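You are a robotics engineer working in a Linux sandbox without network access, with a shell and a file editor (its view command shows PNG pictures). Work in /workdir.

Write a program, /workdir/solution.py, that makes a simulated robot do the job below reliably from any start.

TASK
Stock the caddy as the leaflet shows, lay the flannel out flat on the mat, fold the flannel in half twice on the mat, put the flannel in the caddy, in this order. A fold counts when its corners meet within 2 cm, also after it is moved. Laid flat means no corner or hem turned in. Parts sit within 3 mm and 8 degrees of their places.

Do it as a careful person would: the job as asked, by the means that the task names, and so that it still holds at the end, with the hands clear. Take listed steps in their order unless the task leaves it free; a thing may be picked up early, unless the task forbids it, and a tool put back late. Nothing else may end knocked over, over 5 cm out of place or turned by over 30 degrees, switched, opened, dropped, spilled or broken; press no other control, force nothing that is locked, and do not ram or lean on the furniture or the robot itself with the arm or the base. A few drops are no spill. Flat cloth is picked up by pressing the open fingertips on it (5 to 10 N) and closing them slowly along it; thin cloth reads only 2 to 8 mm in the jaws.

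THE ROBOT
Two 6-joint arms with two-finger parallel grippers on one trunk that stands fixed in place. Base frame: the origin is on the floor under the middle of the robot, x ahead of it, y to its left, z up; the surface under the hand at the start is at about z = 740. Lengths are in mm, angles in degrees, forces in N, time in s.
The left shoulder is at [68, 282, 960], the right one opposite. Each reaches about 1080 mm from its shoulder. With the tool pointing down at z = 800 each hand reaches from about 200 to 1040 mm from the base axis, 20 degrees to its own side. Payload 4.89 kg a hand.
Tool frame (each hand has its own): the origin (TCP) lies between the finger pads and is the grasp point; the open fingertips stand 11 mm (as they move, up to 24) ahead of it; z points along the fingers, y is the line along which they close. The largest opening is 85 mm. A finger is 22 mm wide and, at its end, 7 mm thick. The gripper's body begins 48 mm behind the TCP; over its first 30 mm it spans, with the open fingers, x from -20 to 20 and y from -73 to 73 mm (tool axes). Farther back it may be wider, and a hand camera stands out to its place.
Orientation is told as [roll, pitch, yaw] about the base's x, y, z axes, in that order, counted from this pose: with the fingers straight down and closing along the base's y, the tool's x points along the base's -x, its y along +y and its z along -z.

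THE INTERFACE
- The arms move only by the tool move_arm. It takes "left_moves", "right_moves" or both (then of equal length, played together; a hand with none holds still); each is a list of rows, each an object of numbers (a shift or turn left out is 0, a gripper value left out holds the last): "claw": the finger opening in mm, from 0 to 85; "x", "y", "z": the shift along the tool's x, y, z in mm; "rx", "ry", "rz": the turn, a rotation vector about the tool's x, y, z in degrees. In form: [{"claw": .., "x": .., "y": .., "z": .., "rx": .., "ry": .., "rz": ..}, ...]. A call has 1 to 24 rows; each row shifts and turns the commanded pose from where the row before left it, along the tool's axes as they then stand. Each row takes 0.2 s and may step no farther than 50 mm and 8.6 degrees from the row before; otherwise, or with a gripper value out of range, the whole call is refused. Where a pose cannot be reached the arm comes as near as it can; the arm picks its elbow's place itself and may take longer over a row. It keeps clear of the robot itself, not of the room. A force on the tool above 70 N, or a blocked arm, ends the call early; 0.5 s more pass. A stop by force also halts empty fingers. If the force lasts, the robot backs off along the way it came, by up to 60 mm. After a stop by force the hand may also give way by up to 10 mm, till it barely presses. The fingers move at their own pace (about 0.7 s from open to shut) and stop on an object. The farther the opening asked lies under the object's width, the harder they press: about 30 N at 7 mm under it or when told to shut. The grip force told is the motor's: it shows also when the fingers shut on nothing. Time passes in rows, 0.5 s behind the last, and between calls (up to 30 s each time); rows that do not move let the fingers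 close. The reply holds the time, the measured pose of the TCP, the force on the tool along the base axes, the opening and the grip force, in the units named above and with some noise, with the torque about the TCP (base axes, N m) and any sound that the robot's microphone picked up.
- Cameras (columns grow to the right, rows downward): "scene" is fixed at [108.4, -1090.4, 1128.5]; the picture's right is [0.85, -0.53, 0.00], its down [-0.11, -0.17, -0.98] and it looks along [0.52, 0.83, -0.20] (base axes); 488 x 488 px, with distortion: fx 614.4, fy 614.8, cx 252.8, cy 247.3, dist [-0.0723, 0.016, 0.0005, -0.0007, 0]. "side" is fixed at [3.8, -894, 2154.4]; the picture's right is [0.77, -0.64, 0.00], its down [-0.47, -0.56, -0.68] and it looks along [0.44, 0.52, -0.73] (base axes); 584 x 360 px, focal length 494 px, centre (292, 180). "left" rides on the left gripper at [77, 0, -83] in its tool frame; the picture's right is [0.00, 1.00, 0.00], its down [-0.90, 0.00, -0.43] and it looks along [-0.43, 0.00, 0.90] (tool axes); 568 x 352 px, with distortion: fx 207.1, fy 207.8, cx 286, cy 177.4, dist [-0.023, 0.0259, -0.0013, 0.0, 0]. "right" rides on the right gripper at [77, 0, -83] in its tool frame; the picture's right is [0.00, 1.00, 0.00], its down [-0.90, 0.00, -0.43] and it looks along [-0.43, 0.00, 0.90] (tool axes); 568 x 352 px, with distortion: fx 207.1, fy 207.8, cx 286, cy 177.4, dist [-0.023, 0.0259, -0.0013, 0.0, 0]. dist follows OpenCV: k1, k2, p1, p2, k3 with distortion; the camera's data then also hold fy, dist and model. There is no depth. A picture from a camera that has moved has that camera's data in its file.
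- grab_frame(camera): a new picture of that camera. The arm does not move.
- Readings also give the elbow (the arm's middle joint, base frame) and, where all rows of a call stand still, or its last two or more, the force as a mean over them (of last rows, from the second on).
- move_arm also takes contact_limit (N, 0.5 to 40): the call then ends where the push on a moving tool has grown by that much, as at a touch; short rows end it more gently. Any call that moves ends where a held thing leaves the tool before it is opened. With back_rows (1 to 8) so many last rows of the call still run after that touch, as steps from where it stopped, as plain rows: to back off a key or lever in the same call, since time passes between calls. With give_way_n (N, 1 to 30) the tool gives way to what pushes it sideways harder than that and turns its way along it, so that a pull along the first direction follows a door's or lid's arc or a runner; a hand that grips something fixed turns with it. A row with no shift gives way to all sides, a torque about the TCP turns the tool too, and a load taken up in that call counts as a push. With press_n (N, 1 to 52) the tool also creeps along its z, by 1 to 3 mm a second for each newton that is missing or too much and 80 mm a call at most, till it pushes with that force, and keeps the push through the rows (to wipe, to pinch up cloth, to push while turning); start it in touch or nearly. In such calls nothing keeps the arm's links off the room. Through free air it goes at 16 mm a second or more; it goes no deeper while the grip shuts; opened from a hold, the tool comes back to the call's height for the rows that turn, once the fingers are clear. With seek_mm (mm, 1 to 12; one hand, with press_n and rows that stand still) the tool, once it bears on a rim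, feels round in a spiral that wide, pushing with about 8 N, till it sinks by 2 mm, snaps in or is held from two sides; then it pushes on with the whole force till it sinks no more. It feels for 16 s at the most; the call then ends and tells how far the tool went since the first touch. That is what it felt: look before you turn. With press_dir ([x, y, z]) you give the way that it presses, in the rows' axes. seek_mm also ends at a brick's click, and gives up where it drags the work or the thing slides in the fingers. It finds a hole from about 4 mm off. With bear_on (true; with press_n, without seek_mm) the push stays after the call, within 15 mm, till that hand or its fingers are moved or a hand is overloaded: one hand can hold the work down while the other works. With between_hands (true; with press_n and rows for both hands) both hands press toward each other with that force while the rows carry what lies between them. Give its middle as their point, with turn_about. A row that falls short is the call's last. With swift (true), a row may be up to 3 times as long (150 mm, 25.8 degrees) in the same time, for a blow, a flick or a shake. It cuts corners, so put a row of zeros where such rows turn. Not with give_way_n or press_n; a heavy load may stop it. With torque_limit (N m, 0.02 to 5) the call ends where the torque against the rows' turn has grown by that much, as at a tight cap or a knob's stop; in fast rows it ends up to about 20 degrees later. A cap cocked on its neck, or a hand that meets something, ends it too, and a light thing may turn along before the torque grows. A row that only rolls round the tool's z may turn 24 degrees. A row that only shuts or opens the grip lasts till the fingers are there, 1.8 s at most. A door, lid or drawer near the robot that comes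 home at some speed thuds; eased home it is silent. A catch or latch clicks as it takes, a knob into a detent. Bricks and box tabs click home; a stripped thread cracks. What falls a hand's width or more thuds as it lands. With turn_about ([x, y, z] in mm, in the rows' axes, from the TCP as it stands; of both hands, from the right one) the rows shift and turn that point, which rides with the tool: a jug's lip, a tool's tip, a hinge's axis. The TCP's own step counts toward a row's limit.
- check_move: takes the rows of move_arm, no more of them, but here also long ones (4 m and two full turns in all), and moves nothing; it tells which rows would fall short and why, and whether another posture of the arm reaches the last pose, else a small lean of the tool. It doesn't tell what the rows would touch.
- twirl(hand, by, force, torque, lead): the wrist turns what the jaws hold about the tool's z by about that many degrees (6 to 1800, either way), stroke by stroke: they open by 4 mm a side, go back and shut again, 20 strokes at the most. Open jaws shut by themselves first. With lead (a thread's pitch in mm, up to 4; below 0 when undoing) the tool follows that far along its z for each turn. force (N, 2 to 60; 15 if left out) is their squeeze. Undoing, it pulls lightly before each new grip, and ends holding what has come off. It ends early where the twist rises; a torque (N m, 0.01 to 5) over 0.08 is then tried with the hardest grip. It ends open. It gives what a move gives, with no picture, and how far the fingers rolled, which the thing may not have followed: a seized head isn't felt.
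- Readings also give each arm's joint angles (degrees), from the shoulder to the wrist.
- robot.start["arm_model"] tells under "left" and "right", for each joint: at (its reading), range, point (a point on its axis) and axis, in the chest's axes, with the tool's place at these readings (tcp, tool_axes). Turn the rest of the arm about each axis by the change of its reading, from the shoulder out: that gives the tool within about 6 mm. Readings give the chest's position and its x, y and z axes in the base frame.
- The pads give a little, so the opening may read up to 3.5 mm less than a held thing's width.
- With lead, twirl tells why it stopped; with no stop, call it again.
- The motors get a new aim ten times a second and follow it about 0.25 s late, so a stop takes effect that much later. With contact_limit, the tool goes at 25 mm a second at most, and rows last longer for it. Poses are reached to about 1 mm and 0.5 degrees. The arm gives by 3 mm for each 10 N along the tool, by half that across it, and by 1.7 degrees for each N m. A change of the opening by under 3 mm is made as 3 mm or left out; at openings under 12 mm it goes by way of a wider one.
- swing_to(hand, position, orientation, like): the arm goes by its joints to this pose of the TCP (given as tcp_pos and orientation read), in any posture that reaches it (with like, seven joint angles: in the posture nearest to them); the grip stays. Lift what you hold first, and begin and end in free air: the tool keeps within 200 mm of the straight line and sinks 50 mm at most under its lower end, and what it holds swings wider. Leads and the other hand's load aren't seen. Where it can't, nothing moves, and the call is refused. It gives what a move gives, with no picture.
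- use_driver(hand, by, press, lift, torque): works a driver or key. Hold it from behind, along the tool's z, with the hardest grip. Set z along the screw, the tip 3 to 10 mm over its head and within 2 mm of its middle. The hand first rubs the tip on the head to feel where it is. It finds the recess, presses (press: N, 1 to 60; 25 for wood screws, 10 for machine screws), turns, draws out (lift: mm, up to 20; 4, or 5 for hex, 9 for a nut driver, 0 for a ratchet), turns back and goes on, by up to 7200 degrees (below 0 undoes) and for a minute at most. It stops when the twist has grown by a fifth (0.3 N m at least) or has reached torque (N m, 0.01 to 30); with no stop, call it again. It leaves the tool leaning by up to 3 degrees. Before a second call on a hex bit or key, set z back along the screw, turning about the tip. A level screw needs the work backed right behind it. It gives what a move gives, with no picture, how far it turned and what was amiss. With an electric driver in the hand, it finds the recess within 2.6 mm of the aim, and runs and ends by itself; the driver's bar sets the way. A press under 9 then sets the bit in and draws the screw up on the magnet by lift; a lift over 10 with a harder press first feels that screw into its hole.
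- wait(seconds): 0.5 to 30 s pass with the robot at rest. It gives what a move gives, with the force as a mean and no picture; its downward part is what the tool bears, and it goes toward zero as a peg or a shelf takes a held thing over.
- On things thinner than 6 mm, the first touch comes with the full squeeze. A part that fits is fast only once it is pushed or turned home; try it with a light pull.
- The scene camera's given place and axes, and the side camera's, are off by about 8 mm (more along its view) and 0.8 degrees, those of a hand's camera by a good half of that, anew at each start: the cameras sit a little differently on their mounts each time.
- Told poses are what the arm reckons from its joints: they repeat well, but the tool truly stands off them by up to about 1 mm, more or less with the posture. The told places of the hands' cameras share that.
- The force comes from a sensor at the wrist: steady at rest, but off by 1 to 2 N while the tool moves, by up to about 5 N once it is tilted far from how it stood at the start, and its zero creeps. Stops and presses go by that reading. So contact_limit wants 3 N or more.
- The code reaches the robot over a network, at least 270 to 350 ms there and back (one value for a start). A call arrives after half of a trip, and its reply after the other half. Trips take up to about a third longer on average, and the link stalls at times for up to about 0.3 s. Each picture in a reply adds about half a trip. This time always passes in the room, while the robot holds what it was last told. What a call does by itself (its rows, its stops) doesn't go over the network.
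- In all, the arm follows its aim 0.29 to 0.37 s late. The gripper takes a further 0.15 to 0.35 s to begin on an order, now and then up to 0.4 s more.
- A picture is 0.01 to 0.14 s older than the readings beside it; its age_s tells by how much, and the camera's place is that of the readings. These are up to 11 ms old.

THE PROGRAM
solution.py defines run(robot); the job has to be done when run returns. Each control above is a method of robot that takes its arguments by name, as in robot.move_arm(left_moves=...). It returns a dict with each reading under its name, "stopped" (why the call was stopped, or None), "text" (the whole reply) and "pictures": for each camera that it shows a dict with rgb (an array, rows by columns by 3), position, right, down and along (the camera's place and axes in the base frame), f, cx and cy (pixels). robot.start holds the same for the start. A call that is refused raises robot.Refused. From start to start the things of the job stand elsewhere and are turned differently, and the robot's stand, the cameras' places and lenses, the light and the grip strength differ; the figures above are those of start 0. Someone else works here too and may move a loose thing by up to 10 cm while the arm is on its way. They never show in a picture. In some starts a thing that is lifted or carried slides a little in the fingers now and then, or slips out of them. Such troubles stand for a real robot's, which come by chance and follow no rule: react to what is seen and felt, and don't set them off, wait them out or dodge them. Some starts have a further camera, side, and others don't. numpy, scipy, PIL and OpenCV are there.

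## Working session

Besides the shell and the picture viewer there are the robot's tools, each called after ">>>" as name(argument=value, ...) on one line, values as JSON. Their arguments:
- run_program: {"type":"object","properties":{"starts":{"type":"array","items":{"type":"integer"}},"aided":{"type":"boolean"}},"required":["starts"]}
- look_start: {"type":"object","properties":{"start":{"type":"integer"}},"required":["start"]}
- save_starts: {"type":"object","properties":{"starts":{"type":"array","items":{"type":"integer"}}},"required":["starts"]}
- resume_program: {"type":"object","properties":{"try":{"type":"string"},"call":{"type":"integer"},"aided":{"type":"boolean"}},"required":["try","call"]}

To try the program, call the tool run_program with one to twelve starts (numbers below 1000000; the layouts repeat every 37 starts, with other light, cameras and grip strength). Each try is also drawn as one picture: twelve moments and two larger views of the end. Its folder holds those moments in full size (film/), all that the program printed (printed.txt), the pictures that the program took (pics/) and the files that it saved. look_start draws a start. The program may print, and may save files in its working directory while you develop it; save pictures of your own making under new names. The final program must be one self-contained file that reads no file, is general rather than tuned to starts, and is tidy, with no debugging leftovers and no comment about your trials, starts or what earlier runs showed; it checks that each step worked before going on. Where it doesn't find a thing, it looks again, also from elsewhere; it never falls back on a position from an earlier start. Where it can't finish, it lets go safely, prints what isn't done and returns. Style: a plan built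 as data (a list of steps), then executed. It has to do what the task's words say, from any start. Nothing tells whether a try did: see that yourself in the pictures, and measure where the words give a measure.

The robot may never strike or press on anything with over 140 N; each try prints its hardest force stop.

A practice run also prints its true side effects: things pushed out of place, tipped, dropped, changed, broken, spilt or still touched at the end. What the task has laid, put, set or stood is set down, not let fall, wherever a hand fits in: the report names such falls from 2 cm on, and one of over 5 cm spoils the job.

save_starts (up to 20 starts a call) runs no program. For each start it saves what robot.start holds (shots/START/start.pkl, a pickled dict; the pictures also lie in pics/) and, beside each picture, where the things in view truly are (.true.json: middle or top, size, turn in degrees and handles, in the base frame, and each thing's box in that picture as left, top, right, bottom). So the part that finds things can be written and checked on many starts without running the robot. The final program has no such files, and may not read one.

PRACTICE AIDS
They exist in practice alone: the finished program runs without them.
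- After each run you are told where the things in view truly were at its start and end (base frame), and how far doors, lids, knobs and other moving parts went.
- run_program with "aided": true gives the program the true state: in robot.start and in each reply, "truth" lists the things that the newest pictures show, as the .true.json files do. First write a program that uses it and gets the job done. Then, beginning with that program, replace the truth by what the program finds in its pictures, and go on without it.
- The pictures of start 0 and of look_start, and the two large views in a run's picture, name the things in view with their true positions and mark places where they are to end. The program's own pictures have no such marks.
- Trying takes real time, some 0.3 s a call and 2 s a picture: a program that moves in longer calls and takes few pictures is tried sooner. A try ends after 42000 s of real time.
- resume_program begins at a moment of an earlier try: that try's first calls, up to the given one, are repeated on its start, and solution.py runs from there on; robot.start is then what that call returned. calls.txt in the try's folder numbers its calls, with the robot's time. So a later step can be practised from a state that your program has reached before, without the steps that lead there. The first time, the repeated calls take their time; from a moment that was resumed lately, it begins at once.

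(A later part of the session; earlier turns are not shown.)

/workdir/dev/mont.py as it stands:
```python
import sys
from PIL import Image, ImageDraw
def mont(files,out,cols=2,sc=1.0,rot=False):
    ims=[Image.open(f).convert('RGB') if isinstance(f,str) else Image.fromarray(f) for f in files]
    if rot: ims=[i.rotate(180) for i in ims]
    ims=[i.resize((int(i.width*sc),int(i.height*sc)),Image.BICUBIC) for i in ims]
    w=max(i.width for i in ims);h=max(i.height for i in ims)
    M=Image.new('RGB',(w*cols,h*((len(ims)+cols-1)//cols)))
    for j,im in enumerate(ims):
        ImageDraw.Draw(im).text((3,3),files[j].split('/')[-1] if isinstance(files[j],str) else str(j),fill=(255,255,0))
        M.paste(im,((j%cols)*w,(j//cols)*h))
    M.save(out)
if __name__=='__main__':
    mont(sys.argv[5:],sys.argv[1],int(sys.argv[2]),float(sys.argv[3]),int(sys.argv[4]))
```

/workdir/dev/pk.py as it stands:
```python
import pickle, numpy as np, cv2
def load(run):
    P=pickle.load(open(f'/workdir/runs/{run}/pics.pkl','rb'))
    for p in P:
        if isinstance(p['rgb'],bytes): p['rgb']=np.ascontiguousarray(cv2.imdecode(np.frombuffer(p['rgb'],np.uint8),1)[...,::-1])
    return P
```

```bash
cd /workdir; cat src/c_see.py; cat dev/pq.py
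```

```text
# ---------------------------------------------------------------- seeing the flannel

CLOTH, LAYER = 310.0, 3.0


def cloth_mask(view, shine):
    """The pixels that show the flannel: those that are plainly yellow, and the warm ones within so many pixels of them."""
    rgb = cv2.GaussianBlur(view.rgb, (0, 0), 0.7) + 4
    logs = np.log(rgb)
    rgb /= np.exp(np.median((logs - logs[..., 1:2])[np.ptp(logs, axis=-1) < 0.3], axis=0))
    red, green, blue = np.moveaxis(np.log(rgb), -1, 0)
    amount = (rgb[..., 0] + rgb[..., 1]) / 2 - rgb[..., 2]
    yellow = ndimage.binary_opening(((green - blue) - 0.6 * np.abs(red - green) > 0.32) & (amount > 12))
    warm = (green - blue > np.maximum(0.18, red - green + 0.03)) & (red - blue > 0.25) & (amount > 10)
    mask = ndimage.binary_dilation(yellow, iterations=shine, mask=warm)
    inner = ndimage.binary_erosion(mask, iterations=2)
    return inner | (mask & (amount > 0.45 * ndimage.maximum_filter(amount, 5)))


def outline_in(view, ground, middle, half, shine=8):
    """The flannel's outline round the middle, as plane points in the frame of the ground."""
    points = grid(middle, (half, half), 1.0, LAYER)
    patch = ndimage.binary_opening(view.sample(cloth_mask(view, shine), carried(ground, points)) > 0.5)
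    contours = cv2.findContours(patch.astype(np.uint8), cv2.RETR_EXTERNAL, cv2.CHAIN_APPROX_NONE)[0]
    best = max(contours, key=cv2.contourArea, default=None)
    if best is None or cv2.contourArea(best) < 600:
        raise Mishap
    return points[best[:, 0, 1], best[:, 0, 0], :2]


def extreme(points, angle, band=1.5):
    reach = points @ heading(angle)
    return points[reach > reach.max() - band].mean(axis=0)


def coverage(outline):
    """The share of the open flannel's area that this outline holds."""
    return cv2.contourArea(outline.astype(np.float32)) / CLOTH ** 2


class Tip(NamedTuple):
    """A point of the flannel's outline, and the direction from there into the cloth."""
    point: np.ndarray
    inward: float

    def inside(self, depth):
        return self.point + depth * heading(self.inward)

    def offsets(self, outline, reach):
        """How far inward and how far aside the outline's points within reach lie."""
        near = outline[norm(outline - self.point) < reach] - self.point
        if len(near) < 20:
            raise Mishap
        return near @ heading(self.inward), near @ heading(self.inward + 90)

    def refound(self, outline):
        """The same tip on this outline."""
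        depth, aside = self.offsets(outline, 45.0)
        rank = depth + 0.25 * np.abs(aside)
        best = rank < rank.min() + 1.5
        return self._replace(point=self.inside(depth[best].mean()) + aside[best].mean() * heading(self.inward + 90))

    def squared(self, outline):
        """The point in which the two edges beside this square corner meet, also if the corner is turned in."""
        point, sides = self.refound(outline).point, (self.inward - 45, self.inward + 45)
        for along, inward in (sides, sides[::-1]):
            point = point + np.median(Tip(point + 35 * heading(along), inward).offsets(outline, 25.0)[0]) * heading(inward)
        return point


def tip_at(outline, point):
    """The tip at this point of the outline; it points along the middle between its two sides."""
    near = outline[norm(outline - point) < 45] - point
    return Tip(point, bearing((near / np.maximum(norm(near), 10)[:, None]).sum(axis=0)))


def corner_toward(outline, angle):
    """The square corner of the outline that points along this bearing."""
    return Tip(extreme(outline, angle), angle + 180).squared(outline)


def ends_of(outline):
    """The right and the left end of the outline's near side."""
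    return np.array([corner_toward(outline, angle) for angle in (225, 135)])


def corners_of(outline):
    """The corners of an outline that lies about square: near right, far right, far left, near left."""
    return np.array([extreme(outline, angle) for angle in (225, 315, 45, 135)])


def square_of(outline):
    """The same corners, as the points in which the lines along the four sides meet."""
    corners, lines = corners_of(outline), []
    for start, end in zip(corners, np.roll(corners, -1, axis=0)):
        share, aside = (outline - start) @ unit(end - start) / max(norm(end - start), 1.0), (outline - start) @ across(unit(end - start))
        side = outline[(np.abs(share - 0.5) < 0.35) & (np.abs(aside) < 40)]
        if len(side) < 20:
            raise Mishap
        dx, dy, x, y = cv2.fitLine(side.astype(np.float32), cv2.DIST_HUBER, 0, 0.01, 0.01).ravel()
        lines.append([dy, -dx, dy * x - dx * y])
    return np.array([np.linalg.lstsq(pair[:, :2], pair[:, 2], rcond=None)[0] for pair in np.stack([np.roll(lines, 1, axis=0), lines], 1).astype(float)])


def sides_of(corners):
    return norm(np.roll(corners, -1, axis=0) - corners)


def misfit(outline, corners):
    """How far the sides between the corners are from the outline, for 30 points on each side."""
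    sides = np.linspace(corners, np.roll(corners, -1, axis=0), 30, axis=1)
    return spatial.cKDTree(outline).query(sides)[0]
# usage: pq.py out-cols scale crop run:idx,idx run:idx ...   (crop: c = centre crop, f = full)
import sys,pickle
sys.path.insert(0,'/workdir/dev')
from mont import mont
from pk import load
import numpy as np
from PIL import Image, ImageDraw
cols,sc,crop=int(sys.argv[1]),float(sys.argv[2]),sys.argv[3]
ims=[]
for a in sys.argv[4:]:
    run,idx=a.split(':')
    P=load(run)
    I=[]
    for t in idx.split(','):
        if '-' in t[1:]: x,y=t.split('-'); I+=list(range(int(x),int(y)+1))
        else: I.append(int(t))
    for i in I:
        if i>=len(P): continue
        im=Image.fromarray(P[i]['rgb'])
        if P[i]['cam'] in('left','right'):
            im=im.rotate(180)
            if crop=='c': im=im.crop((142,50,422,270))
        elif crop=='c': im=im.crop((130,120,410,340))
        else: im=im.crop((0,60,488,412))
        ImageDraw.Draw(im).text((3,im.size[1]-12),f"{run[8:]} {i} {P[i]['cam']}",fill=(255,60,60))
        ims.append(np.array(im))
mont(ims,'/workdir/v/a.png',cols,sc)
```

```bash
cd /workdir; python dev/ls.py 052_start1 052_start2 052_start4 052_start10 052_start19 | cut -c1-200
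```

```text
== 052_start1
         [lay ]
 294 p65   207, 329, 21|  181, 237,  1|  174, 104,  1|  260, 235,  1| 0.18 HEM 205.24 0.18 20.82
         hL3.7 T292 hL9.3 T394 hR1.6 triangle hL3.1 edge
 456 p74    19,  58,  1|  237,  41, 17|  243, 314, 34|   41, 372,  2| 0.71 HEM 309.9 0.73 7.69
         hF1.6,1.9 fling
 531 p82    13,  37,  1|  331,  32,  1|  308, 321, 11|   19, 353,  7| 0.97 FLAT? 1.01 [325.8 312.4 299.2 315. ] 5.39 [ 2.5 9.5 15.3 1.1]
         hR2.5 hL1.9 SHORT !draw_over_edge<follow<carry<go
 579 p85    20,  30, 24|  313,  28,  1|  307, 323, 11|   13, 337,  1| 0.9 FLAT? 0.93 [295.8 322.6 298.3 286.4] 3.57 [ 0.7 9.6 16.4 2.2]
         !ends_of<corner_toward<squared<offsets
 591 p86    20,  30, 24|  313,  28,  1|  307, 323, 11|   13, 337,  1| 0.9 FLAT? 0.93 [299.1 322.6 295. 286.5] 4.4 [ 0.9 11.5 14. 1.3]
         !ends_of<corner_toward<squared<offsets
 603 p87    20,  30, 24|  313,  28,  1|  307, 323, 11|   13, 337,  1| 0.9 FLAT? 0.93 [298.5 322.9 296. 286.1] 4.93 [ 0.7 12.6 14.6 2. ]
         !ends_of<corner_toward<squared<offsets
 615 p88    20,  30, 24|  313,  28,  1|  307, 323, 11|   13, 337,  1| 0.9 FLAT? 0.93 [298.6 322.5 295.9 286.5] 5.72 [ 0.4 11.5 14.9 2. ]
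         !ends_of<corner_toward<squared<offsets
 628 p89    20,  30, 24|  313,  28,  1|  307, 323, 11|   13, 337,  1| 0.9 FLAT? 0.93 [298.3 322.9 296. 286. ] 5.81 [ 0.9 12.2 13.2 2. ]
         !ends_of<corner_toward<squared<offsets
 640 p90    20,  30, 24|  313,  28,  1|  307, 323, 11|   13, 337,  1| 0.9 FLAT? 0.93 [299.1 322.6 296.2 286.5] 4.42 [ 0.7 11.1 15.8 1. ]
         !ends_of<corner_toward<squared<offsets
 652 p91    20,  30, 24|  313,  28,  1|  307, 323, 11|   13, 337,  1| 0.9 FLAT? 0.93 [298.2 323.2 296. 286.1] 5.79 [ 0.8 12.2 14.1 1.7]
         !ends_of<corner_toward<squared<offsets
 664 p92    20,  30, 24|  313,  28,  1|  307, 323, 11|   13, 337,  1| 0.9 FLAT? 0.93 [299.2 322.7 295.9 286.5] 4.63 [ 1.5 12.3 14.5 1. ]
         !ends_of<corner_toward<squared<offsets
 676 p93    20,  30, 24|  313,  28,  1|  307, 323, 11|   13, 337,  1| 0.9 FLAT? 0.93 [299.6 322.5 295.8 286.7] 4.54 [ 1.3 11.4 14.8 1.7]
         !ends_of<corner_toward<squared<offsets
 688 p94    20,  30, 24|  313,  28,  1|  307, 323, 11|   13, 337,  1| 0.9 FLAT? 0.93 [298.5 322.9 296.5 286.2] 4.62 [ 0.2 11.3 15.4 1.8]
         !ends_of<corner_toward<squared<offsets
 700 p95    20,  30, 24|  313,  28,  1|  307, 323, 11|   13, 337,  1| 0.9 FLAT? 0.93 [298.4 322.7 296.4 286.4] 4.76 [ 0.5 11.1 14.7 2.3]
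         !ends_of<corner_toward<squared<offsets
 713 p96    20,  30, 24|  313,  28,  1|  307, 323, 11|   13, 337,  1| 0.9 FLAT? 0.93 [299.5 322.3 295.7 286.8] 4.7 [ 1.2 11.7 15.1 1. ]
         !ends_of<corner_toward<squared<offsets
 725 p97    20,  30, 24|  313,  28,  1|  307, 323, 11|   13, 337,  1| 0.9 FLAT? 0.93 [299. 322.1 295.8 286.8] 4.25 [ 0.6 12.1 14.6 2.3]
         !ends_of<corner_toward<squared<offsets
 737 p98    20,  30, 24|  313,  28,  1|  307, 323, 11|   13, 337,  1| 0.9 FLAT? 0.93 [299.4 322.8 296. 286.7] 4.68 [ 1.3 12.6 14.2 2. ]
         !ends_of<corner_toward<squared<offsets
 749 p99    20,  30, 24|  313,  28,  1|  307, 323, 11|   13, 337,  1| 0.9 FLAT? 0.93 [298.4 322.5 296.4 286.6] 4.89 [ 0.6 10.8 14.7 2. ]
         !ends_of<corner_toward<squared<offsets
== 052_start2
         [lay ]
 262 p59   216, 311, 18|  137, 258,  1|   53, 167,  1|  194, 209,  1| 0.18 HEM 162.28 0.19 12.59
         hL2.3 T324 hL3.1 T298 hL2.7 T327 hL2.7 T382 hR4.0 triangle hL2.7 edge
 488 p72    16, 291,  2|  116,   2,  9|  266,  26, 18|  247, 319,  3| 0.6 HEM 302.12 0.63 20.07
         hR2.3 hL2.1 edge
 540 p75    37,  49,  7|  221,  44,  3|  229, 353,  6|   53, 357, 10| 0.76 HEM 308.6 0.79 4.6
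         SHORT !fling<take_by_faces<overhang<slide<go
 584 p78   -30,  27,-14|  139,  56,  4|   87, 356,  4|  -29, 333,-56| 0.69 HEM 310.54 0.7 8.59
         SHORT !fling<take_by_faces<overhang<slide<go
 637 p82   -34,  27,-14|  139,  56,  4|   88, 357,  4|  -32, 332,-55| 0.7 HEM 312.11 0.7 8.56
         SHORT !fling<take_by_faces<overhang<slide<go
 668 p84   -33,  26,-14|  139,  56,  4|   88, 357,  4|  -31, 332,-55| 0.69 HEM 311.54 0.7 8.02
         SHORT !fling<take_by_faces<overhang<slide<go
 698 p86   -33,  26,-14|  139,  56,  4|   88, 357,  4|  -32, 333,-53| 0.69 HEM 312.03 0.7 8.08
         SHORT !fling<take_by_faces<overhang<slide<go
 751 p90   -34,  26,-14|  139,  56,  4|   87, 357,  4|  -34, 333,-50| 0.69 HEM 312.46 0.69 6.41
         SHORT !fling<take_by_faces<overhang<slide<go
 781 p92   -33,  26,-14|  139,  56,  4|   87, 357,  4|  -34, 333,-51| 0.69 HEM 312.12 0.7 6.72
         SHORT !fling<take_by_faces<overhang<slide<go
 811 p94   -34,  26,-14|  139,  55,  4|   87, 357,  4|  -35, 336,-45| 0.69 HEM 312.84 0.69 5.96
         SHORT !fling<take_by_faces<overhang<slide<go
 855 p97   -33,  24,-14|  139,  55,  5|   87, 356,  4|  -33, 333,-47| 0.69 HEM 312.27 0.69 6.91
         SHORT !fling<take_by_faces<overhang<slide<go
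 897 p100  -33,  24,-14|  139,  55,  5|   87, 356,  4|  -34, 334,-46| 0.69 HEM 312.11 0.69 6.59
         SHORT !fling<take_by_faces<overhang<slide<go
 939 p103  -33,  25,-14|  139,  55,  5|   87, 356,  5|  -35, 335,-44| 0.69 HEM 313.37 0.69 5.76
         hF0.0,3.6 SHORT !fling<take_by_faces<overhang<slide<go
== 052_start4
         [lay ]
 253 p59   257, 252, 15|  220, 164,  1|  235,  53,  1|  303, 156,  1| 0.17 HEM 165.27 0.18 21.86
         hL3.6 T344 hL3.6 T376 hL3.2 T302 hL2.8 T381 hR2.4 triangle hL2.0 edge
 515 p72    48, 282,  1|  252, 275, 15|  242,  39,  2|  132, -14,  4| 0.59 HEM 303.39 0.61 13.64
         hF2.0,3.6 fling
 617 p82    24,  39,  1|  283,  -7,  6|  322, 295,  8|   16, 339,  1| 0.95 FLAT? 0.98 [277.2 307.7 331.1 320.3] 6.72 [ 1.5 1.6 7.4 18.5]
         hR2.0 hL2.4 edge
 669 p85    80,   5,  2|  245,  37,  5|  220, 339,  4|   63, 312,  8| 0.66 HEM 308.89 0.67 9.83
         hF1.6,8.8 fling
 742 p93    19,  33,  1|  312,  39, 22|  324, 346,  4|   12, 339,  2| 0.98 FLAT? 1.01 [310.6 308.2 318.4 309.7] 3.36 [3.5 5.1 6.1 2.1]
         IRON IRON IRON IRON
 787 p94    11,  33,  1|  321,  34, 13|  326, 347,  3|   12, 339,  2| 0.99 FLAT? 1.01 [309.3 310.1 317.5 308.2] 3.47 [1.2 0.2 5.6 1.3]
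         IRON
 803 p95    11,  33,  1|  321,  34, 13|  326, 347,  3|   12, 339,  2| 0.99 FLAT? 1.01 [309.2 310. 319.4 308.7] 3.91 [1.2 0.8 8.3 2.2]
         IRON
 822 p96    18,  37,  1|  323,  41, 14|  335, 354,  5|   21, 343,  2| 0.97 FLAT? 1.0 [302.7 312.8 316.3 305.9] 2.82 [0.5 1.1 3.9 1.1]
         hR2.4 hL1.6 edge
 870 p99    61,  25,  1|  228,  37, 10|  189, 344,  3|   42, 336,  9| 0.66 HEM 309.35 0.68 5.71
         hF2.4,2.0 fling
 932 p106   22,  43,  1|  315,  25, 16|  315, 338, 14|   18, 349, 11| 0.97 FLAT? 1.02 [316.2 313.6 314.2 312.8] 2.02 [13.1 2. 9.4 0.9]
         IRON IRON IRON IRON
 981 p107   12,  36,  8|  295,   9, 15|  296, 321, 14|    1, 332,  7| 0.98 FLAT? 1.02 [315.5 312. 310.6 316.8] 2.62 [19.4 1.9 12.9 0.6]
         IRON IRON
1014 p108    9,  30,  1|  293,   8, 16|  291, 316, 11|   -1, 330,  6| 0.97 FLAT? 1.01 [314.1 312.7 308.5 315.5] 2.59 [14. 3.6 13.7 1.4]
         IRON IRON
1042 p109    7,  33,  1|  295,  11, 16|  306, 323, 12|    0, 330,  8| 0.97 FLAT? 1.02 [308.5 316. 314.9 310.8] 1.99 [13.9 0.9 4.5 0.5]
== 052_start10
         [lay ]
 312 p64   168, 304,  1|  104, 237,  1|   66, 114,  1|  168, 198,  1| 0.18 HEM 168.94 0.18 10.68
         hL4.1 T367 hL2.2 T355 hL4.1 T314 hL4.8 T301 hL4.8 T306 !open_up<take_diagonal
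 509 p75   103, 123,  6|  130, 129, 13|  317, 323, 22|  254, 225,  1| 0.28 HEM 93.22 0.29 12.18
         hL3.0 T316 hL3.0 T330 hL3.7 T424 hR3.3 triangle hL3.3 edge
 697 p86    90,  58, 13|  242,  45,  1|  248, 319, 16|   16, 332,  3| 0.61 HEM 268.97 0.63 13.68
         hR0.0 hR0.0 hR0.7 hL3.7 SHORT !draw_over_edge<follow<carry<go
 772 p91    83,  69,  1|  162, 172,  1|  190, 184, 16|  112, 168,  1| 0.23 HEM 140.8 0.24 19.36
         hL24.4 hL4.1 T384 hL4.4 T395 hR3.0 triangle hL1.9 edge
 944 p101   59,  28,  6|  196,  47,  2|  214, 303,  7|    5, 318,  1| 0.73 HEM 290.32 0.76 4.61
         hF1.9,1.5 fling
1004 p108   31,  48,  6|  333,  46,  7|  305, 347, 13|   10, 345,  1| 0.97 FLAT? 1.01 [319.2 309.2 309.8 313. ] 2.17 [13.6 5.3 8.3 3.1]
         IRON IRON IRON IRON
1051 p109   31,  47,  6|  334,  44,  4|  305, 342, 10|    9, 346,  1| 0.97 FLAT? 1.01 [318.5 308. 310.9 313.8] 7.15 [12.6 3.8 14. 3.7]
         IRON IRON
1082 p110   31,  47,  8|  334,  44,  4|  308, 349,  9|    9, 346,  1| 0.97 FLAT? 1.0 [318.2 303.1 311.5 316.4] 7.09 [13.1 4.1 9.5 6.2]
== 052_start19
         [lay ]
 324 p71   224, 324,  8|  152, 262,  1|   98, 149,  1|  213, 241,  9| 0.17 HEM 183.8 0.18 15.78
         hL3.5 T326 hL1.7 T377 hL2.9 T372 hL2.9 T374 hR3.5 triangle hL1.7 edge
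 558 p84   106, 329,  4|  257, 307,  7|  215,  40, 10|  212,  64,  7| 0.37 HEM 236.74 0.38 17.24
         hL9.3 T351 hL2.9 T412 hR3.5 triangle hL3.2 edge
 718 p93    76,  44, 13|  248,  69,  1|  247, 292,  1|   44, 338,  6| 0.63 HEM 285.44 0.64 8.1
         hF2.0,1.7 fling
 780 p100   34,  35, 13|  317,  54,  1|  318, 312,  1|    8, 335,  5| 0.97 FLAT? 0.99 [312.4 300. 313.7 316.8] 4.12 [20.3 11.4 13.6 1.8]
         hR1.2 hL2.9 edge
 832 p103   13,  63, 10|  214,  42, 29|  203, 314,  8|   81, 352, 21| 0.73 HEM 287.29 0.76 8.27
         !fling<take_by_faces<overhang<near_ends<ends_of<corner_toward<squared<offsets
 873 p107  -30,  30,  7|  159,  71, 31|   78, 332, 11|  -53, 325,-26| 0.69 HEM 309.91 0.7 10.23
         !fling<take_by_faces<near_ends<ends_of<corner_toward<squared<offsets
 890 p109  -30,  30,  7|  159,  71, 31|   78, 332, 11|  -53, 325,-26| 0.69 HEM 309.83 0.7 10.59
         !fling<take_by_faces<near_ends<ends_of<corner_toward<squared<offsets
 906 p111  -30,  30,  7|  159,  71, 31|   78, 332, 11|  -53, 325,-26| 0.69 HEM 310.44 0.7 10.09
         !fling<take_by_faces<near_ends<ends_of<corner_toward<squared<offsets
 922 p113  -30,  30,  7|  159,  71, 31|   78, 332, 11|  -53, 325,-26| 0.69 HEM 309.39 0.7 10.65
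         !fling<take_by_faces<near_ends<ends_of<corner_toward<squared<offsets
 938 p115  -30,  30,  7|  159,  71, 31|   78, 332, 11|  -53, 325,-26| 0.69 HEM 309.13 0.7 10.88
         !fling<take_by_faces<near_ends<ends_of<corner_toward<squared<offsets
 954 p117  -30,  30,  7|  159,  71, 31|   78, 332, 11|  -53, 325,-26| 0.69 HEM 309.39 0.7 9.88
         !fling<take_by_faces<near_ends<ends_of<corner_toward<squared<offsets
 971 p119  -30,  30,  7|  159,  71, 31|   78, 332, 11|  -53, 325,-26| 0.69 HEM 309.83 0.7 9.99
         !fling<take_by_faces<near_ends<ends_of<corner_toward<squared<offsets
 987 p121  -30,  30,  7|  159,  71, 31|   78, 332, 11|  -53, 325,-26| 0.69 HEM 310.27 0.7 10.17
         !fling<take_by_faces<near_ends<ends_of<corner_toward<squared<offsets
```

```bash
cd /workdir/dev; python pq.py 3 1.0 f 052_start1:82,85,86 052_start2:75,76,77,78,79,80 052_start19:103,104,105,106,107,108
```

```text
(no output)
```

View /workdir/v/a.png

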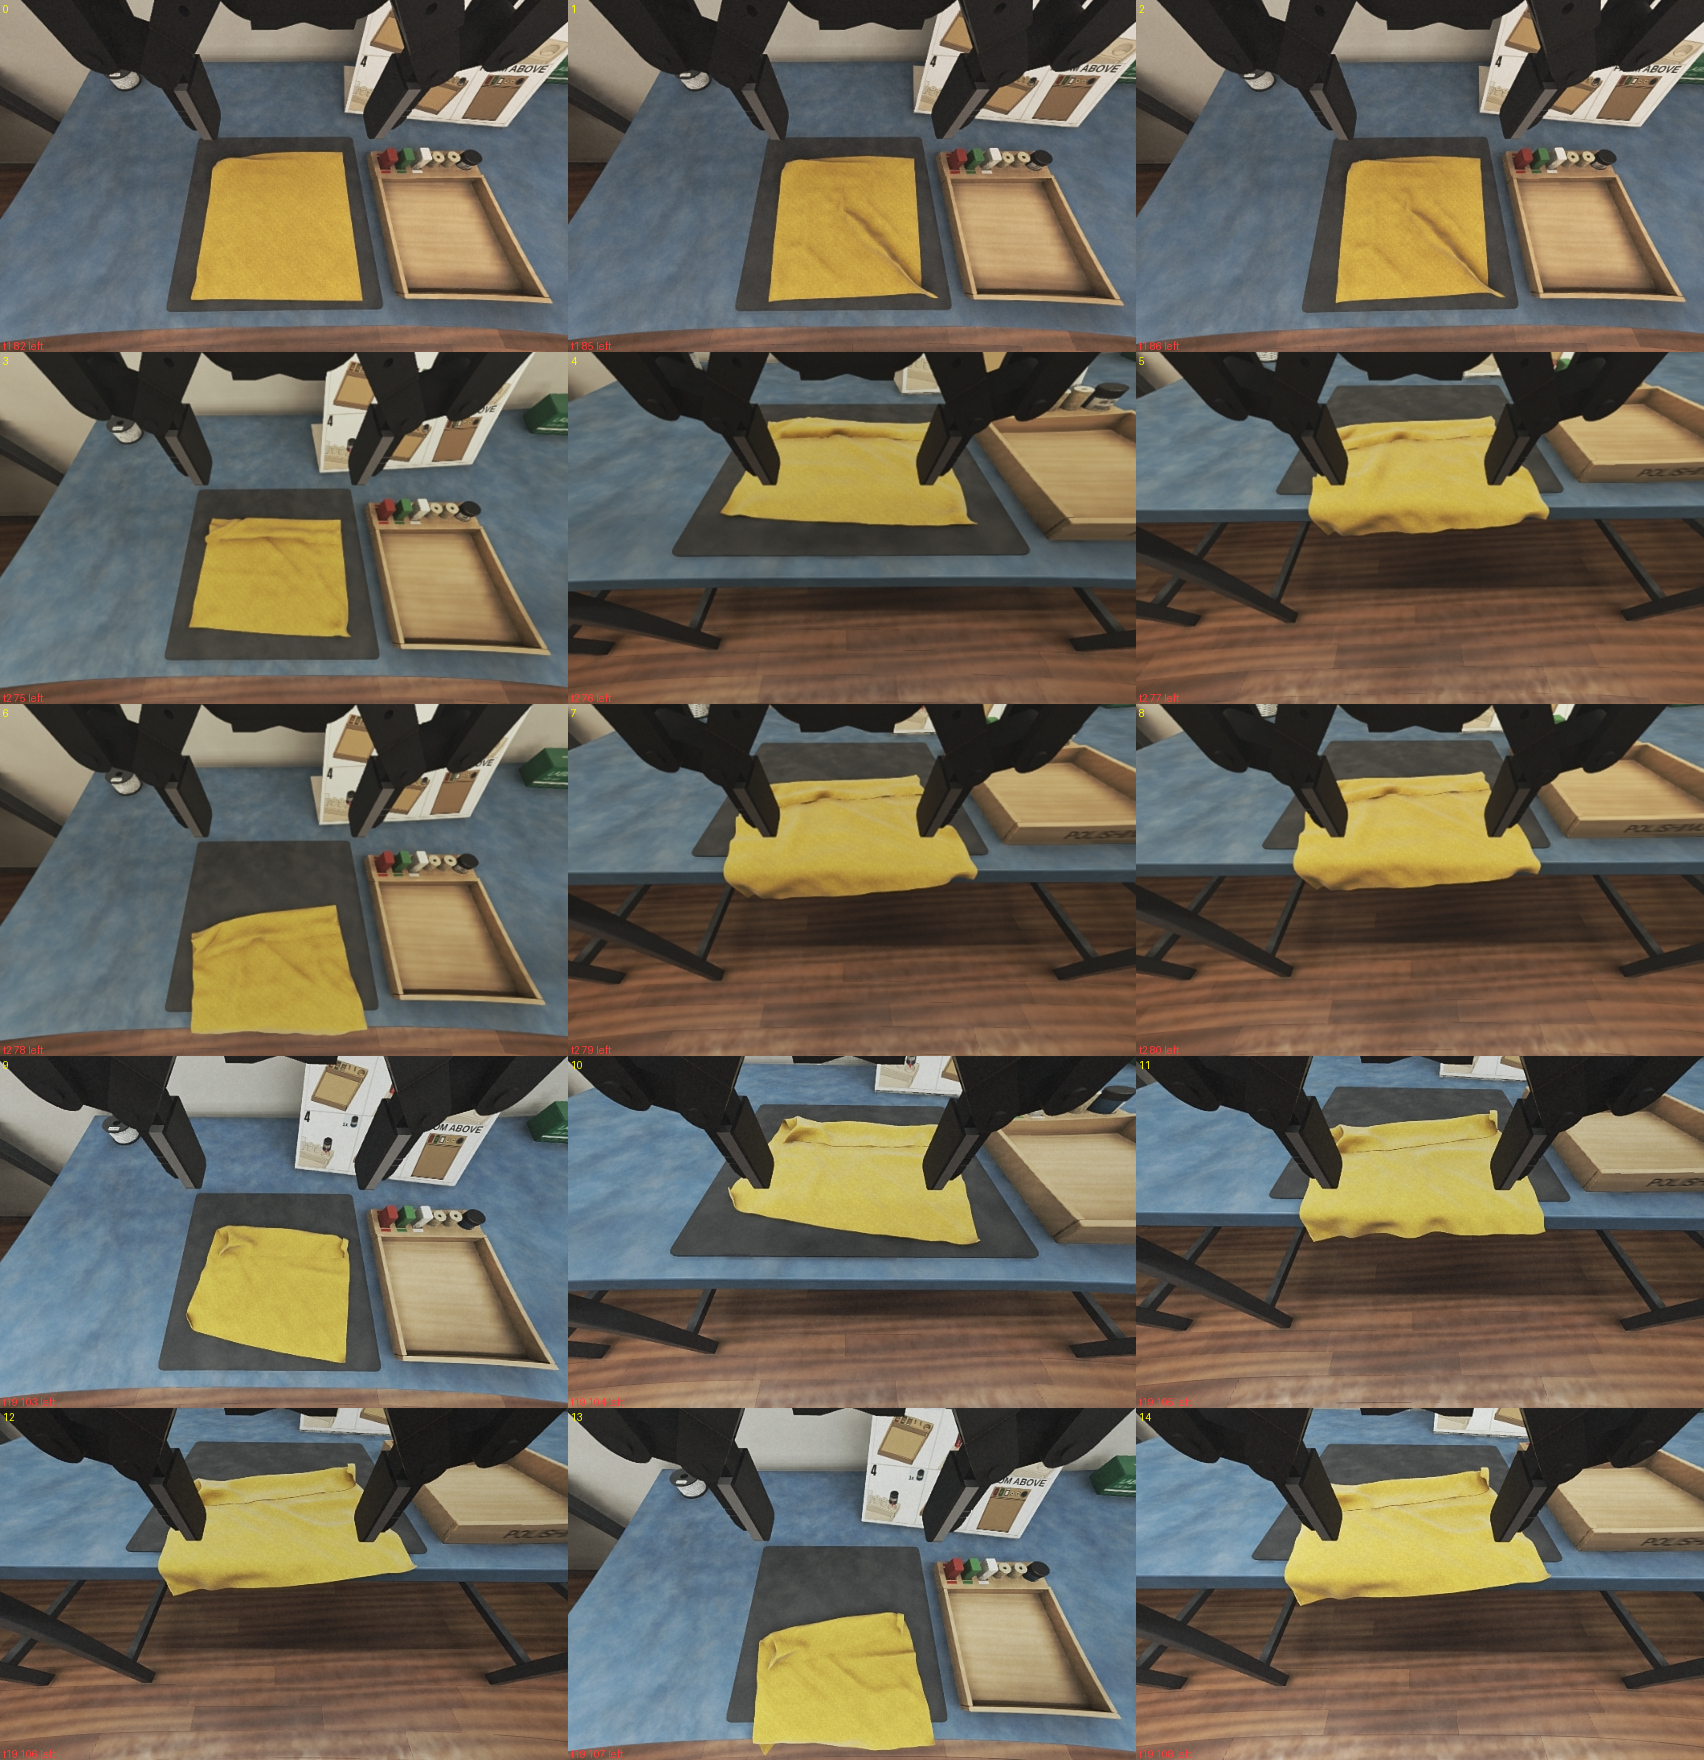

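```bash
cd /workdir; grep -n -B8 -A3 "SHORT" runs/052_start1/log.txt | cut -c1-330 | head -40; echo; grep -n -B6 -A1 "SHORT" runs/052_start10/log.txt | cut -c1-330 | head -30
```

```text
70-   miss [0.14, -0.27, -0.48] 0.0
71-   t 64.9 w 9 n 10   R [917.6  55.1 864.3  31.8  -0.2  -0.2] F[ 1.3 -0.7 -1.5] o20.1 g29.7
72-   pic 17 right [[851, 435, 763], [825, 343, 743], [818, 210, 743], [904, 341, 743]] 807.0 0.18
73-caddy 0.7 0.84 [811.45, -40.67, -0.23] [-0.6 -0.7] [ 0.2 -0. ]
74-   t 66.9 w 5 n 2   R [916.8  53.  840.8  32.   -0.2  -0.3] F[ 1.6 -0.9 -1.3] o20.1 g29.8
75-   pic 18 right [[851, 435, 763], [825, 343, 743], [818, 210, 743], [904, 341, 743]] 807.0 0.18
76-caddy 0.84 0.96 [811.38, -41.15, -0.02] [-0.3 -0.3] [ 0.2 -0.2]
77-   t 70.1 w 8 n 2 {'contact_limit': 4.0} stopped in row 2 (right hand): the force on the tool changed by as much as was asked; the commanded pose now lies on the row's line, as far along as t R [917.   53.6 811.7  32.1  -0.1  -0.3] F[ 0.9 -0.7 -0.3] o20.1 g29.5
78:SHORT -0.1 (0, 0) [ 0.9 -0.7 -0.3] [0.11, 0.09, 0.06]
79-   pic 19 right [[851, 435, 763], [825, 343, 743], [818, 210, 743], [904, 341, 743]] 807.0 0.18
80-   t 72.7 w 5 n 1   R [916.   53.3 811.7  32.1  -0.1  -0.3] F[ 1.3 -0.8 -0.4] o23.9 g0.0
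81-   t 74.3 w 3 n 3   R [916.2  53.3 870.   32.1  -0.1  -0.3] F[ 1.  -0.7 -1.2] o23.9 g0.0
--
137-   miss [0.65, 0.13, -0.27] -0.1
138-   t 130.3 w 18 n 17   R [928.5  -3.4 864.6   0.2  57.9 -90.3] F[-0.4 -1.4 -0.1] o30.1 g29.7
139-   pic 30 right [[851, 435, 763], [825, 343, 743], [818, 210, 743], [904, 341, 743]] 807.0 0.18
140-caddy 0.97 0.79 [811.43, -40.15, -0.24] [0.5 0.1] [-0.2  0.4]
141-   t 132.5 w 5 n 3   R [929.6  -1.3 832.5   0.5  58.1 -90.1] F[-0.2 -1.4  0.6] o30.1 g30.2
142-   pic 31 right [[851, 435, 763], [825, 343, 743], [818, 210, 743], [904, 341, 743]] 807.0 0.18
143-caddy 1.0 0.97 [811.95, -40.21, -0.28] [ 0.6 -0.4] [-0.1  0.4]
144-   t 135.8 w 11 n 2 {'contact_limit': 4.0} stopped in row 2 (right hand): the force on the tool changed by as much as was asked; the commanded pose now lies on the row's line, as far along as t R [930.2  -2.  804.8   0.2  58.  -90.3] F[ 0.  -1.6  1.7] o30.1 g29.9
145:SHORT 0.66 (0, 0) [ 0.  -1.6  1.7] [-0.07, -0.01, -0.07]
146-   pic 32 right [[851, 435, 763], [825, 343, 743], [818, 210, 743], [904, 341, 743]] 807.0 0.18
147-   t 137.9 w 4 n 1   R [930.2  -2.  804.8   0.2  58.  -90.3] F[-0.3 -1.7  1.4] o34.1 g0.1
148-   t 139.5 w 3 n 3   R [929.7  -2.3 869.8   0.1  57.9 -90.3] F[ 0.1 -1.9  0.1] o34.1 g0.1
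--
167-   miss [-0.02, 0.7, 0.01] -0.0
168-   t 160.1 w 12 n 11   R [924.2 -18.8 865.8  16.    0.   -0.3] F[ 0.6 -0.2 -0.5] o20.1 g29.5
169-   pic 37 right [[851, 435, 763], [825, 343, 743], [818, 210, 743], [904, 341, 743]] 807.0 0.18
170-caddy 0.66 0.95 [811.44, -40.23, -0.3] [-0.3  0.1] [ 0.2 -0. ]
171-   t 162.0 w 5 n 2   R [922.5 -19.2 843.2  16.   -0.   -0.4] F[ 0.2  0.1 -0.4] o20.1 g29.6
172-   pic 38 right [[851, 435, 763], [825, 343, 743], [818, 210, 743], [904, 341, 743]] 807.0 0.18
173-caddy 0.75 0.99 [811.38, -40.24, -0.4] [-0.4  0.4] [ 0.3 -0.5]
174-   t 165.6 w 8 n 2 {'contact_limit': 4.0} stopped in row 2 (right hand): the force on the tool changed by as much as was asked; the commanded pose now lies on the row's line, as far along as t R [922.9 -18.4 814.3  15.8  -0.4  -0.2] F[ 1.3 -0.4  0.5] o20.1 g29.9
175:SHORT 0.1 (0, 0) [ 1.3 -0.4  0.5] [0.07, 0.13, 0.01]
176-   pic 39 right [[851, 435, 763], [825, 343, 743], [818, 210, 743], [904, 341, 743]] 807.0 0.18
177-   t 167.6 w 4 n 1   R [922.8 -18.4 814.3  15.8  -0.4  -0.2] F[ 1.2 -0.3  0.2] o23.9 g0.0
178-   t 169.0 w 2 n 2   R [922.7 -18.6 869.2  15.8  -0.4  -0.2] F[ 0.6 -0.4 -0.6] o23.9 g0.0
--
197-   miss [-0.23, -0.49, -0.48] 0.0

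72-   pic 17 right [[763, 411, 743], [699, 344, 743], [661, 221, 743], [763, 305, 743]] 811.0 0.18
73-caddy 0.79 0.83 [762.83, -40.0, -0.16] [ 0.1 -0.9] [ 0.1 -0. ]
74-   t 65.1 w 5 n 2   R [875.2  53.4 843.5  16.   -0.1  -0. ] F[ 0.1 -0.4  0.1] o20.0 g24.1
75-   pic 18 right [[763, 411, 743], [699, 344, 743], [661, 221, 743], [763, 305, 743]] 811.0 0.18
76-caddy 0.89 1.0 [763.02, -40.68, 0.17] [-0.  -0.5] [ 0.2 -0.2]
77-   t 68.2 w 8 n 2 {'contact_limit': 4.0} stopped in row 2 (right hand): the force on the tool changed by as much as was asked; the commanded pose now lies on the row's line, as far along as t R [874.   53.6 813.7  16.1  -0.1  -0. ] F[ 0.1 -0.1  0.9] o20.0 g24.4
78:SHORT -0.5 (0, 0) [ 0.1 -0.1  0.9] [0.02, 0.05, 0.0]
79-   pic 19 right [[763, 411, 743], [699, 344, 743], [661, 221, 743], [763, 305, 743]] 811.0 0.18
--
102-   pic 24 right [[763, 411, 743], [699, 344, 743], [661, 221, 743], [763, 305, 743]] 811.0 0.18
103-caddy 0.82 0.96 [763.42, -39.59, -0.09] [0.4 1.1] [ 0.1 -1. ]
104-   t 95.7 w 4 n 2   R [881.    7.9 841.3  -0.1  24.5  89.9] F[ 0.   0.  -0.1] o30.0 g24.9
105-   pic 25 right [[763, 411, 743], [699, 344, 743], [661, 221, 743], [763, 305, 743]] 811.0 0.18
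106-caddy 0.9 1.0 [763.39, -39.84, -0.01] [ 0.2 -0.8] [-0.2  0.5]
107-   t 97.8 w 7 n 2 {'contact_limit': 4.0} stopped in row 2 (right hand): the force on the tool changed by as much as was asked; the commanded pose now lies on the row's line, as far along as t R [881.4   8.7 835.3   0.3  24.1  89.9] F[ 0.4 -0.2  1.5] o30.0 g24.6
108:SHORT 22.4 (0, 0) [ 0.4 -0.2  1.5] [0.04, 0.02, 0.0]
109-   t 100.8 w 10 n 10 {'press_n': 5.0, 'press_dir': [0.4115156465411909, 2.080447309166378e-17, 0.9114026951089106]}  R [881.4   9.4 834.9   0.   24.7  89.9] F[0.7 0.7 4.1] o30.0 g24.8
110:SHORT ring 22.0
111-   t 102.0 w 5 n 1   R [881.3   9.6 837.7  -0.1  24.5  89.9] F[-0.4  0.  -0.2] o30.0 g24.7
112-   t 103.7 w 8 n 2 {'contact_limit': 4.0} stopped in row 2 (right hand): the force on the tool changed by as much as was asked; the commanded pose now lies on the row's line, as far along as t R [881.1  11.6 835.2  -0.1  23.8  89.9] F[ 0.1 -0.2  1. ] o30.0 g24.7
113:SHORT 22.3 (2.4, 0) [ 0.1 -0.2  1. ] [0.03, -0.06, -0.02]
114-   t 106.7 w 10 n 10 {'press_n': 5.0, 'press_dir': [0.4115156465411909, 2.080447309166378e-17, 0.9114026951089106]}  R [881.6  11.9 834.9   0.   24.7  89.9] F[0.5 0.4 3.9] o30.0 g25.1
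115:SHORT ring 22.0
116-   t 107.8 w 4 n 1   R [881.2  11.8 837.7   0.   24.7  89.9] F[-0.4  0.  -0.4] o30.0 g24.3
117-   t 110.3 w 7 n 2 {'contact_limit': 4.0} stopped in row 2 (right hand): the force on the tool changed by as much as was asked; the commanded pose now lies on the row's line, as far along as t R [880.8   6.7 815.3  -0.2  24.   90.4] F[0.2 0.3 1.8] o30.0 g25.0
118:SHORT 2.4 (-2.4, 0) [0.2 0.3 1.8] [-0.06, -0.05, 0.01]
119-   t 111.7 w 5 n 1 {'contact_limit': 8.0} stopped in row 1 (right hand): the force on the tool changed by as much as was asked; the commanded pose now lies on the row's line, as far along as t R [881.2   6.9 815.3  -0.2  24.2  89.9] F[-0.1  0.   0.7] o30.0 g24.6
120:SHORT+ 2.4
121-   pic 26 right [[763, 411, 743], [699, 344, 743], [661, 221, 743], [763, 305, 743]] 811.0 0.18
--
```

```bash
cd /workdir; awk '/pic 75 /{f=1} f{print} /pic 80 /{exit}' runs/052_start2/log.txt | cut -c1-300; echo; awk '/pic 103 /{f=1} f{print} /pic 107 /{exit}' runs/052_start19/log.txt | cut -c1-300
```

```text
   pic 75 left [[823, 460, 748], [815, 151, 745], [631, 156, 749], [647, 464, 752]] 763.0 0.76
HEM 308.6 0.79 4.6
   t 543.4 w 7 n 8   L [580.4 307.9 869.5  12.   -0.1   0.1] F[ 0.6 -0.3 -0.4] o85.3 g0.0 R [ 600.7 -119.3  947.9   -0.2    0.    19.8] F[ 0.3  0.3 -0.4] o30.4 g0.1
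   pic 76 left [[823, 460, 748], [815, 151, 745], [631, 156, 749], [647, 464, 752]] 763.0 0.76
ENDS [38.7 50. ] [ 52.8 358. ]
   t 547.2 w 9 n 11   R [685.3 188.7 770.   -0.1  -0.1  44.6] F[ 0.3 -0.2  0. ] o14.5 g0.0 L [697.4 432.5 771.9  -0.2  -0.1 -44.8] F[ 0.7 -0.8 -0.4] o14.5 g0.0
   t 548.9 w 14 n 4 {'press_n': 5.5}  R [685.1 188.6 767.7   0.    0.   44.6] F[-0.1 -0.8  5.2] o14.5 g0.1 L [697.2 432.4 767.1  -0.1   0.1 -44.8] F[-2.1 -0.9  8.8] o14.5 g0.1
   t 552.6 w 38 n 14 {'press_n': 5.5}  R [600.8 187.1 767.4   0.1   0.1  45.1] F[3.2 0.1 3.9] o14.5 g0.1 L [599.8 433.3 766.9   0.4   0.1 -44.8] F[ 4.9 -0.9  5.4] o14.7 g0.4
   t 554.2 w 18 n 3   R [598.7 186.2 781.6   0.1   0.1  45.1] F[-0.3  0.  -0.6] o32.3 g0.1 L [597.6 433.1 782.3   0.1  -0.4 -44.8] F[ 0.2 -0.4 -0.6] o31.5 g0.1
   t 558.0 w 33 n 10   L [487.  310.5 867.3  11.5  -0.1  -0.2] F[ 0.5 -0.1 -0.2] o85.3 g0.1 R [ 598.3 -118.6  946.3   -0.5   -0.2   19.9] F[0.  0.1 0.2] o32.3 g0.1
   pic 77 left [[681, 463, 746], [733, 163, 746], [556, 141, 729], [563, 442, 687]] 765.0 0.68
ENDS [-49.5  41. ] [-70.5 333.5]
   t 562.3 w 18 n 10   R [603.2 179.6 768.1  -0.2   0.1  44.8] F[0.1 0.  0.2] o14.5 g0.0 L [605.1 407.7 771.9   0.1  -0.1 -44.7] F[ 0.3 -0.7 -0.3] o14.5 g0.0
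   t 564.1 w 21 n 4 {'press_n': 5.5}  R [603.3 179.9 767.6  -0.1   0.   44.8] F[-1.1 -0.6  5.6] o14.5 g0.0 L [604.9 407.5 767.1   0.1   0.  -44.7] F[-2.2 -0.7 10.2] o14.5 g0.1
   t 565.6 w 21 n 5 {'press_n': 5.5} stopped in row 4 (left hand): the force on the tool passed its limit at 70 N (the readings are from after the stop); the commanded pose is now the mea R [604.  176.  767.8  -0.2   0.4  44.8] F[-0.4  0.4  1.1] o14.1 g0.0 L [619.  411.4 767.1  -0.1  -0.1 -44.6] F[ 
SHORT stopped in row 4 (left hand): the force on the tool passed its limit at 70 N (the readings are from after the stop); the commanded pose is now the measured one
MISHAP spread:1693 < fling:1645 < take_by_faces:1524 < overhang:1504 < slide:1387 < go:1315
   t 567.4 w 29 n 1   R [604.  176.2 766.8  -0.1   0.3  44.8] F[0.2 0.1 0.1] o50.0 g0.0
   t 571.9 w 46 n 17   R [ 640.6 -419.1 1000.1   -0.2   -0.     0.3] F[ 0.4 -0.2 -0.2] o50.0 g0.0
   t 575.4 w 14 n 13   L [ 738.9  327.  1122.    -0.2    0.2   20.3] F[ 0.2 -0.3  0.2] o13.7 g0.0
   t 578.9 w 11 n 13   L [684.4 196.4 791.   -0.    0.1  45.1] F[0.3 0.  0.2] o13.7 g0.1
   t 580.7 w 4 n 1   L [684.3 196.4 790.6  -0.    0.1  45.1] F[0.2 0.2 0.3] o49.6 g0.0
   t 584.3 w 7 n 9   L [ 733.4  286.5 1101.8   -0.1    0.1   -0. ] F[ 0.6 -0.1 -0.8] o85.3 g0.1 R [ 600.7 -120.2  950.3    0.1   -0.1   20.1] F[ 0.8  0.  -0.2] o50.0 g0.1
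OVERVIEW
   pic 78 left [[681, 463, 746], [733, 163, 746], [563, 134, 728], [564, 440, 686]] 765.0 0.69
HEM 310.54 0.7 8.59
   t 588.7 w 14 n 9   L [502.9 293.8 868.6  12.    0.    0. ] F[ 0.9 -1.2 -0.5] o85.3 g0.1 R [ 600.8 -120.2  950.2    0.1   -0.1   20.1] F[ 0.6 -0.2 -0.3] o50.0 g0.1
   pic 79 left [[681, 463, 746], [733, 163, 746], [563, 134, 728], [564, 440, 686]] 765.0 0.69
ENDS [-41.  32.] [-65. 336.]
   t 592.3 w 11 n 10   R [606.  170.  771.2   0.3  -0.1  45.1] F[ 0.1  0.1 -0.1] o14.1 g0.1 L [605.6 410.  771.8  -0.1  -0.2 -44.9] F[ 0.7  0.2 -0.1] o14.5 g0.0
   t 594.0 w 16 n 4 {'press_n': 5.5}  R [606.  169.9 767.5   0.4  -0.1  45.1] F[-0.9 -1.3  5.7] o14.1 g0.1 L [606.1 410.  767.    0.   -0.1 -44.8] F[ 0.4 -0.1  3.7] o14.5 g0.1
   t 596.4 w 21 n 4 {'press_n': 5.5}  R [601.1 168.1 767.8   0.6   0.1  45.1] F[2.8 1.2 4.5] o14.1 g0.3 L [626.9 412.7 767.   -0.    0.1 -44.9] F[-0.8 -1.1  4.4] o12.8 g1.4
   t 598.0 w 12 n 3   R [600.  168.2 782.3  -0.1  -0.1  45.1] F[ 0.3  0.1 -0.3] o31.9 g0.0 L [627.  412.4 784.   -0.    0.1 -44.9] F[ 0.4 -0.4 -0.8] o31.5 g0.2
   t 600.7 w 8 n 9   L [489.1 290.6 868.1  12.2   0.1   0.2] F[ 0.5 -0.1 -0.4] o85.3 g0.1 R [ 600.6 -119.7  947.4   -0.8    0.1   20. ] F[ 0.   0.  -0.3] o31.9 g0.1
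   pic 80 left [[681, 463, 746], [733, 163, 746], [558, 133, 728], [564, 440, 686]] 765.0 0.69

   pic 103 left [[798, 322, 750], [809, 50, 771], [608, 71, 752], [676, 360, 763]] 771.0 0.73
HEM 287.29 0.76 8.27
   t 835.3 w 5 n 8   L [572.5 213.5 869.4  12.    0.    0.1] F[ 0.7 -0.8  0. ] o85.3 g0.1 R [ 599.9 -119.1  947.1   -0.1    0.4   19.8] F[0.  0.5 0.4] o30.4 g0.0
   pic 104 left [[798, 322, 750], [809, 50, 771], [608, 71, 752], [676, 360, 763]] 771.0 0.73
ENDS [17.5 57. ] [ 55.5 353. ]
   t 838.8 w 7 n 9   R [663.7  96.9 769.5  -0.4   0.1  44.9] F[-0.4 -0.1  0.6] o14.5 g0.1 L [702.3 328.  771.2   0.1   0.1 -45.1] F[ 0.  -0.1  0.9] o14.5 g0.1
   t 840.6 w 13 n 4 {'press_n': 5.5}  R [664.   97.3 767.2  -0.3   0.1  44.9] F[-1.  -1.3  5. ] o14.5 g0.1 L [702.3 327.9 767.8   0.1   0.1 -45.1] F[ 0.2 -0.5  1.3] o14.5 g0.1
   t 844.5 w 36 n 14 {'press_n': 5.5}  R [600.3  91.7 767.4   0.1   0.4  44.9] F[4.  1.  5.9] o14.5 g1.2 L [600.6 333.3 767.2   0.6   0.1 -45.1] F[5.2 0.  6.1] o14.8 g0.7
   t 846.1 w 17 n 3   R [598.9  91.1 782.4  -0.4   0.1  44.9] F[-0.2 -0.1  0. ] o32.5 g0.1 L [599.1 333.6 782.5  -0.1   0.  -45.1] F[ 0.4  0.3 -0.2] o31.9 g0.1
   t 848.8 w 25 n 8   L [490.3 212.8 867.9  11.5  -0.3   0.1] F[0.8 0.2 0.4] o85.3 g0.1 R [ 599.7 -120.8  947.4   -0.5   -0.1   19.8] F[-0.3  0.   0.3] o32.5 g0.0
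   pic 105 left [[673, 340, 752], [753, 80, 773], [546, 58, 738], [542, 337, 718]] 773.0 0.68
ENDS [-56.5  51. ] [-63. 337.]
   t 852.1 w 9 n 9   R [605.6  90.1 769.   -0.4  -0.3  44.9] F[-0.5  0.1  0.9] o13.6 g0.0 L [605.6 312.8 771.9  -0.    0.1 -44.6] F[0.6 0.9 0.4] o13.9 g0.1
   t 854.0 w 15 n 4 {'press_n': 5.5}  R [605.3  90.1 767.5  -0.4  -0.2  44.9] F[-1.5 -0.1  4.4] o13.6 g0.3 L [605.8 313.1 767.4   0.1   0.1 -44.6] F[-1.  -0.4  6.5] o13.9 g0.3
   t 856.4 w 23 n 4 {'press_n': 5.5}  R [618.1  82.7 767.4  -0.6   0.   45. ] F[-4.2  2.2  6.2] o13.9 g0.4 L [625.5 321.  767.5  -0.2   0.1 -44.6] F[-2.2 -0.1  5.5] o13.6 g0.2
   t 858.2 w 14 n 3   R [618.   81.8 783.   -0.4   0.   45. ] F[-0.3  0.  -0.7] o31.9 g0.1 L [625.1 320.9 784.1  -0.2   0.1 -44.6] F[0.2 0.  0. ] o31.6 g0.1
   t 861.0 w 11 n 8   L [489.6 201.2 867.5  12.2   0.    0. ] F[ 0.2 -0.2  0. ] o85.3 g0.0 R [ 599.7 -121.2  948.     0.    -0.1   20. ] F[-0.2  0.6  0.2] o31.9 g0.1
   pic 106 left [[673, 340, 753], [754, 79, 773], [564, 38, 749], [541, 333, 716]] 773.0 0.69
MISHAP spread:1693 < fling:1645 < take_by_faces:1524 < overhang:1505 < near_ends:1491 < ends_of:884 < corner_toward:879 < squared:867 < offsets:853
   t 863.2 w 4 n 1   R [ 599.7 -121.1  948.     0.1   -0.2   20.1] F[-0.6  0.4 -0.2] o49.9 g0.1
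   t 865.8 w 6 n 8   R [ 639.  -420.8  998.5    0.3    0.3    0.1] F[-0.5  0.4  0.4] o49.9 g0.1
   t 867.6 w 4 n 1   L [489.7 201.1 867.5  12.1  -0.   -0.1] F[ 0.5 -0.4  0. ] o49.9 g0.1
   t 870.5 w 9 n 9   L [ 639.7  479.3 1001.3    0.1    0.     0. ] F[ 0.2 -0.2 -0.5] o49.9 g0.0
   t 873.9 w 8 n 9   L [ 734.1  185.5 1103.     0.1    0.3    0. ] F[-0.8 -0.3 -0.7] o85.3 g0.1 R [ 599.3 -120.6  947.4    0.2   -0.2   19.8] F[-0.3 -0.3  0.7] o49.9 g0.1
OVERVIEW
   pic 107 left [[673, 340, 753], [754, 79, 773], [564, 38, 749], [541, 333, 716]] 773.0 0.69
```

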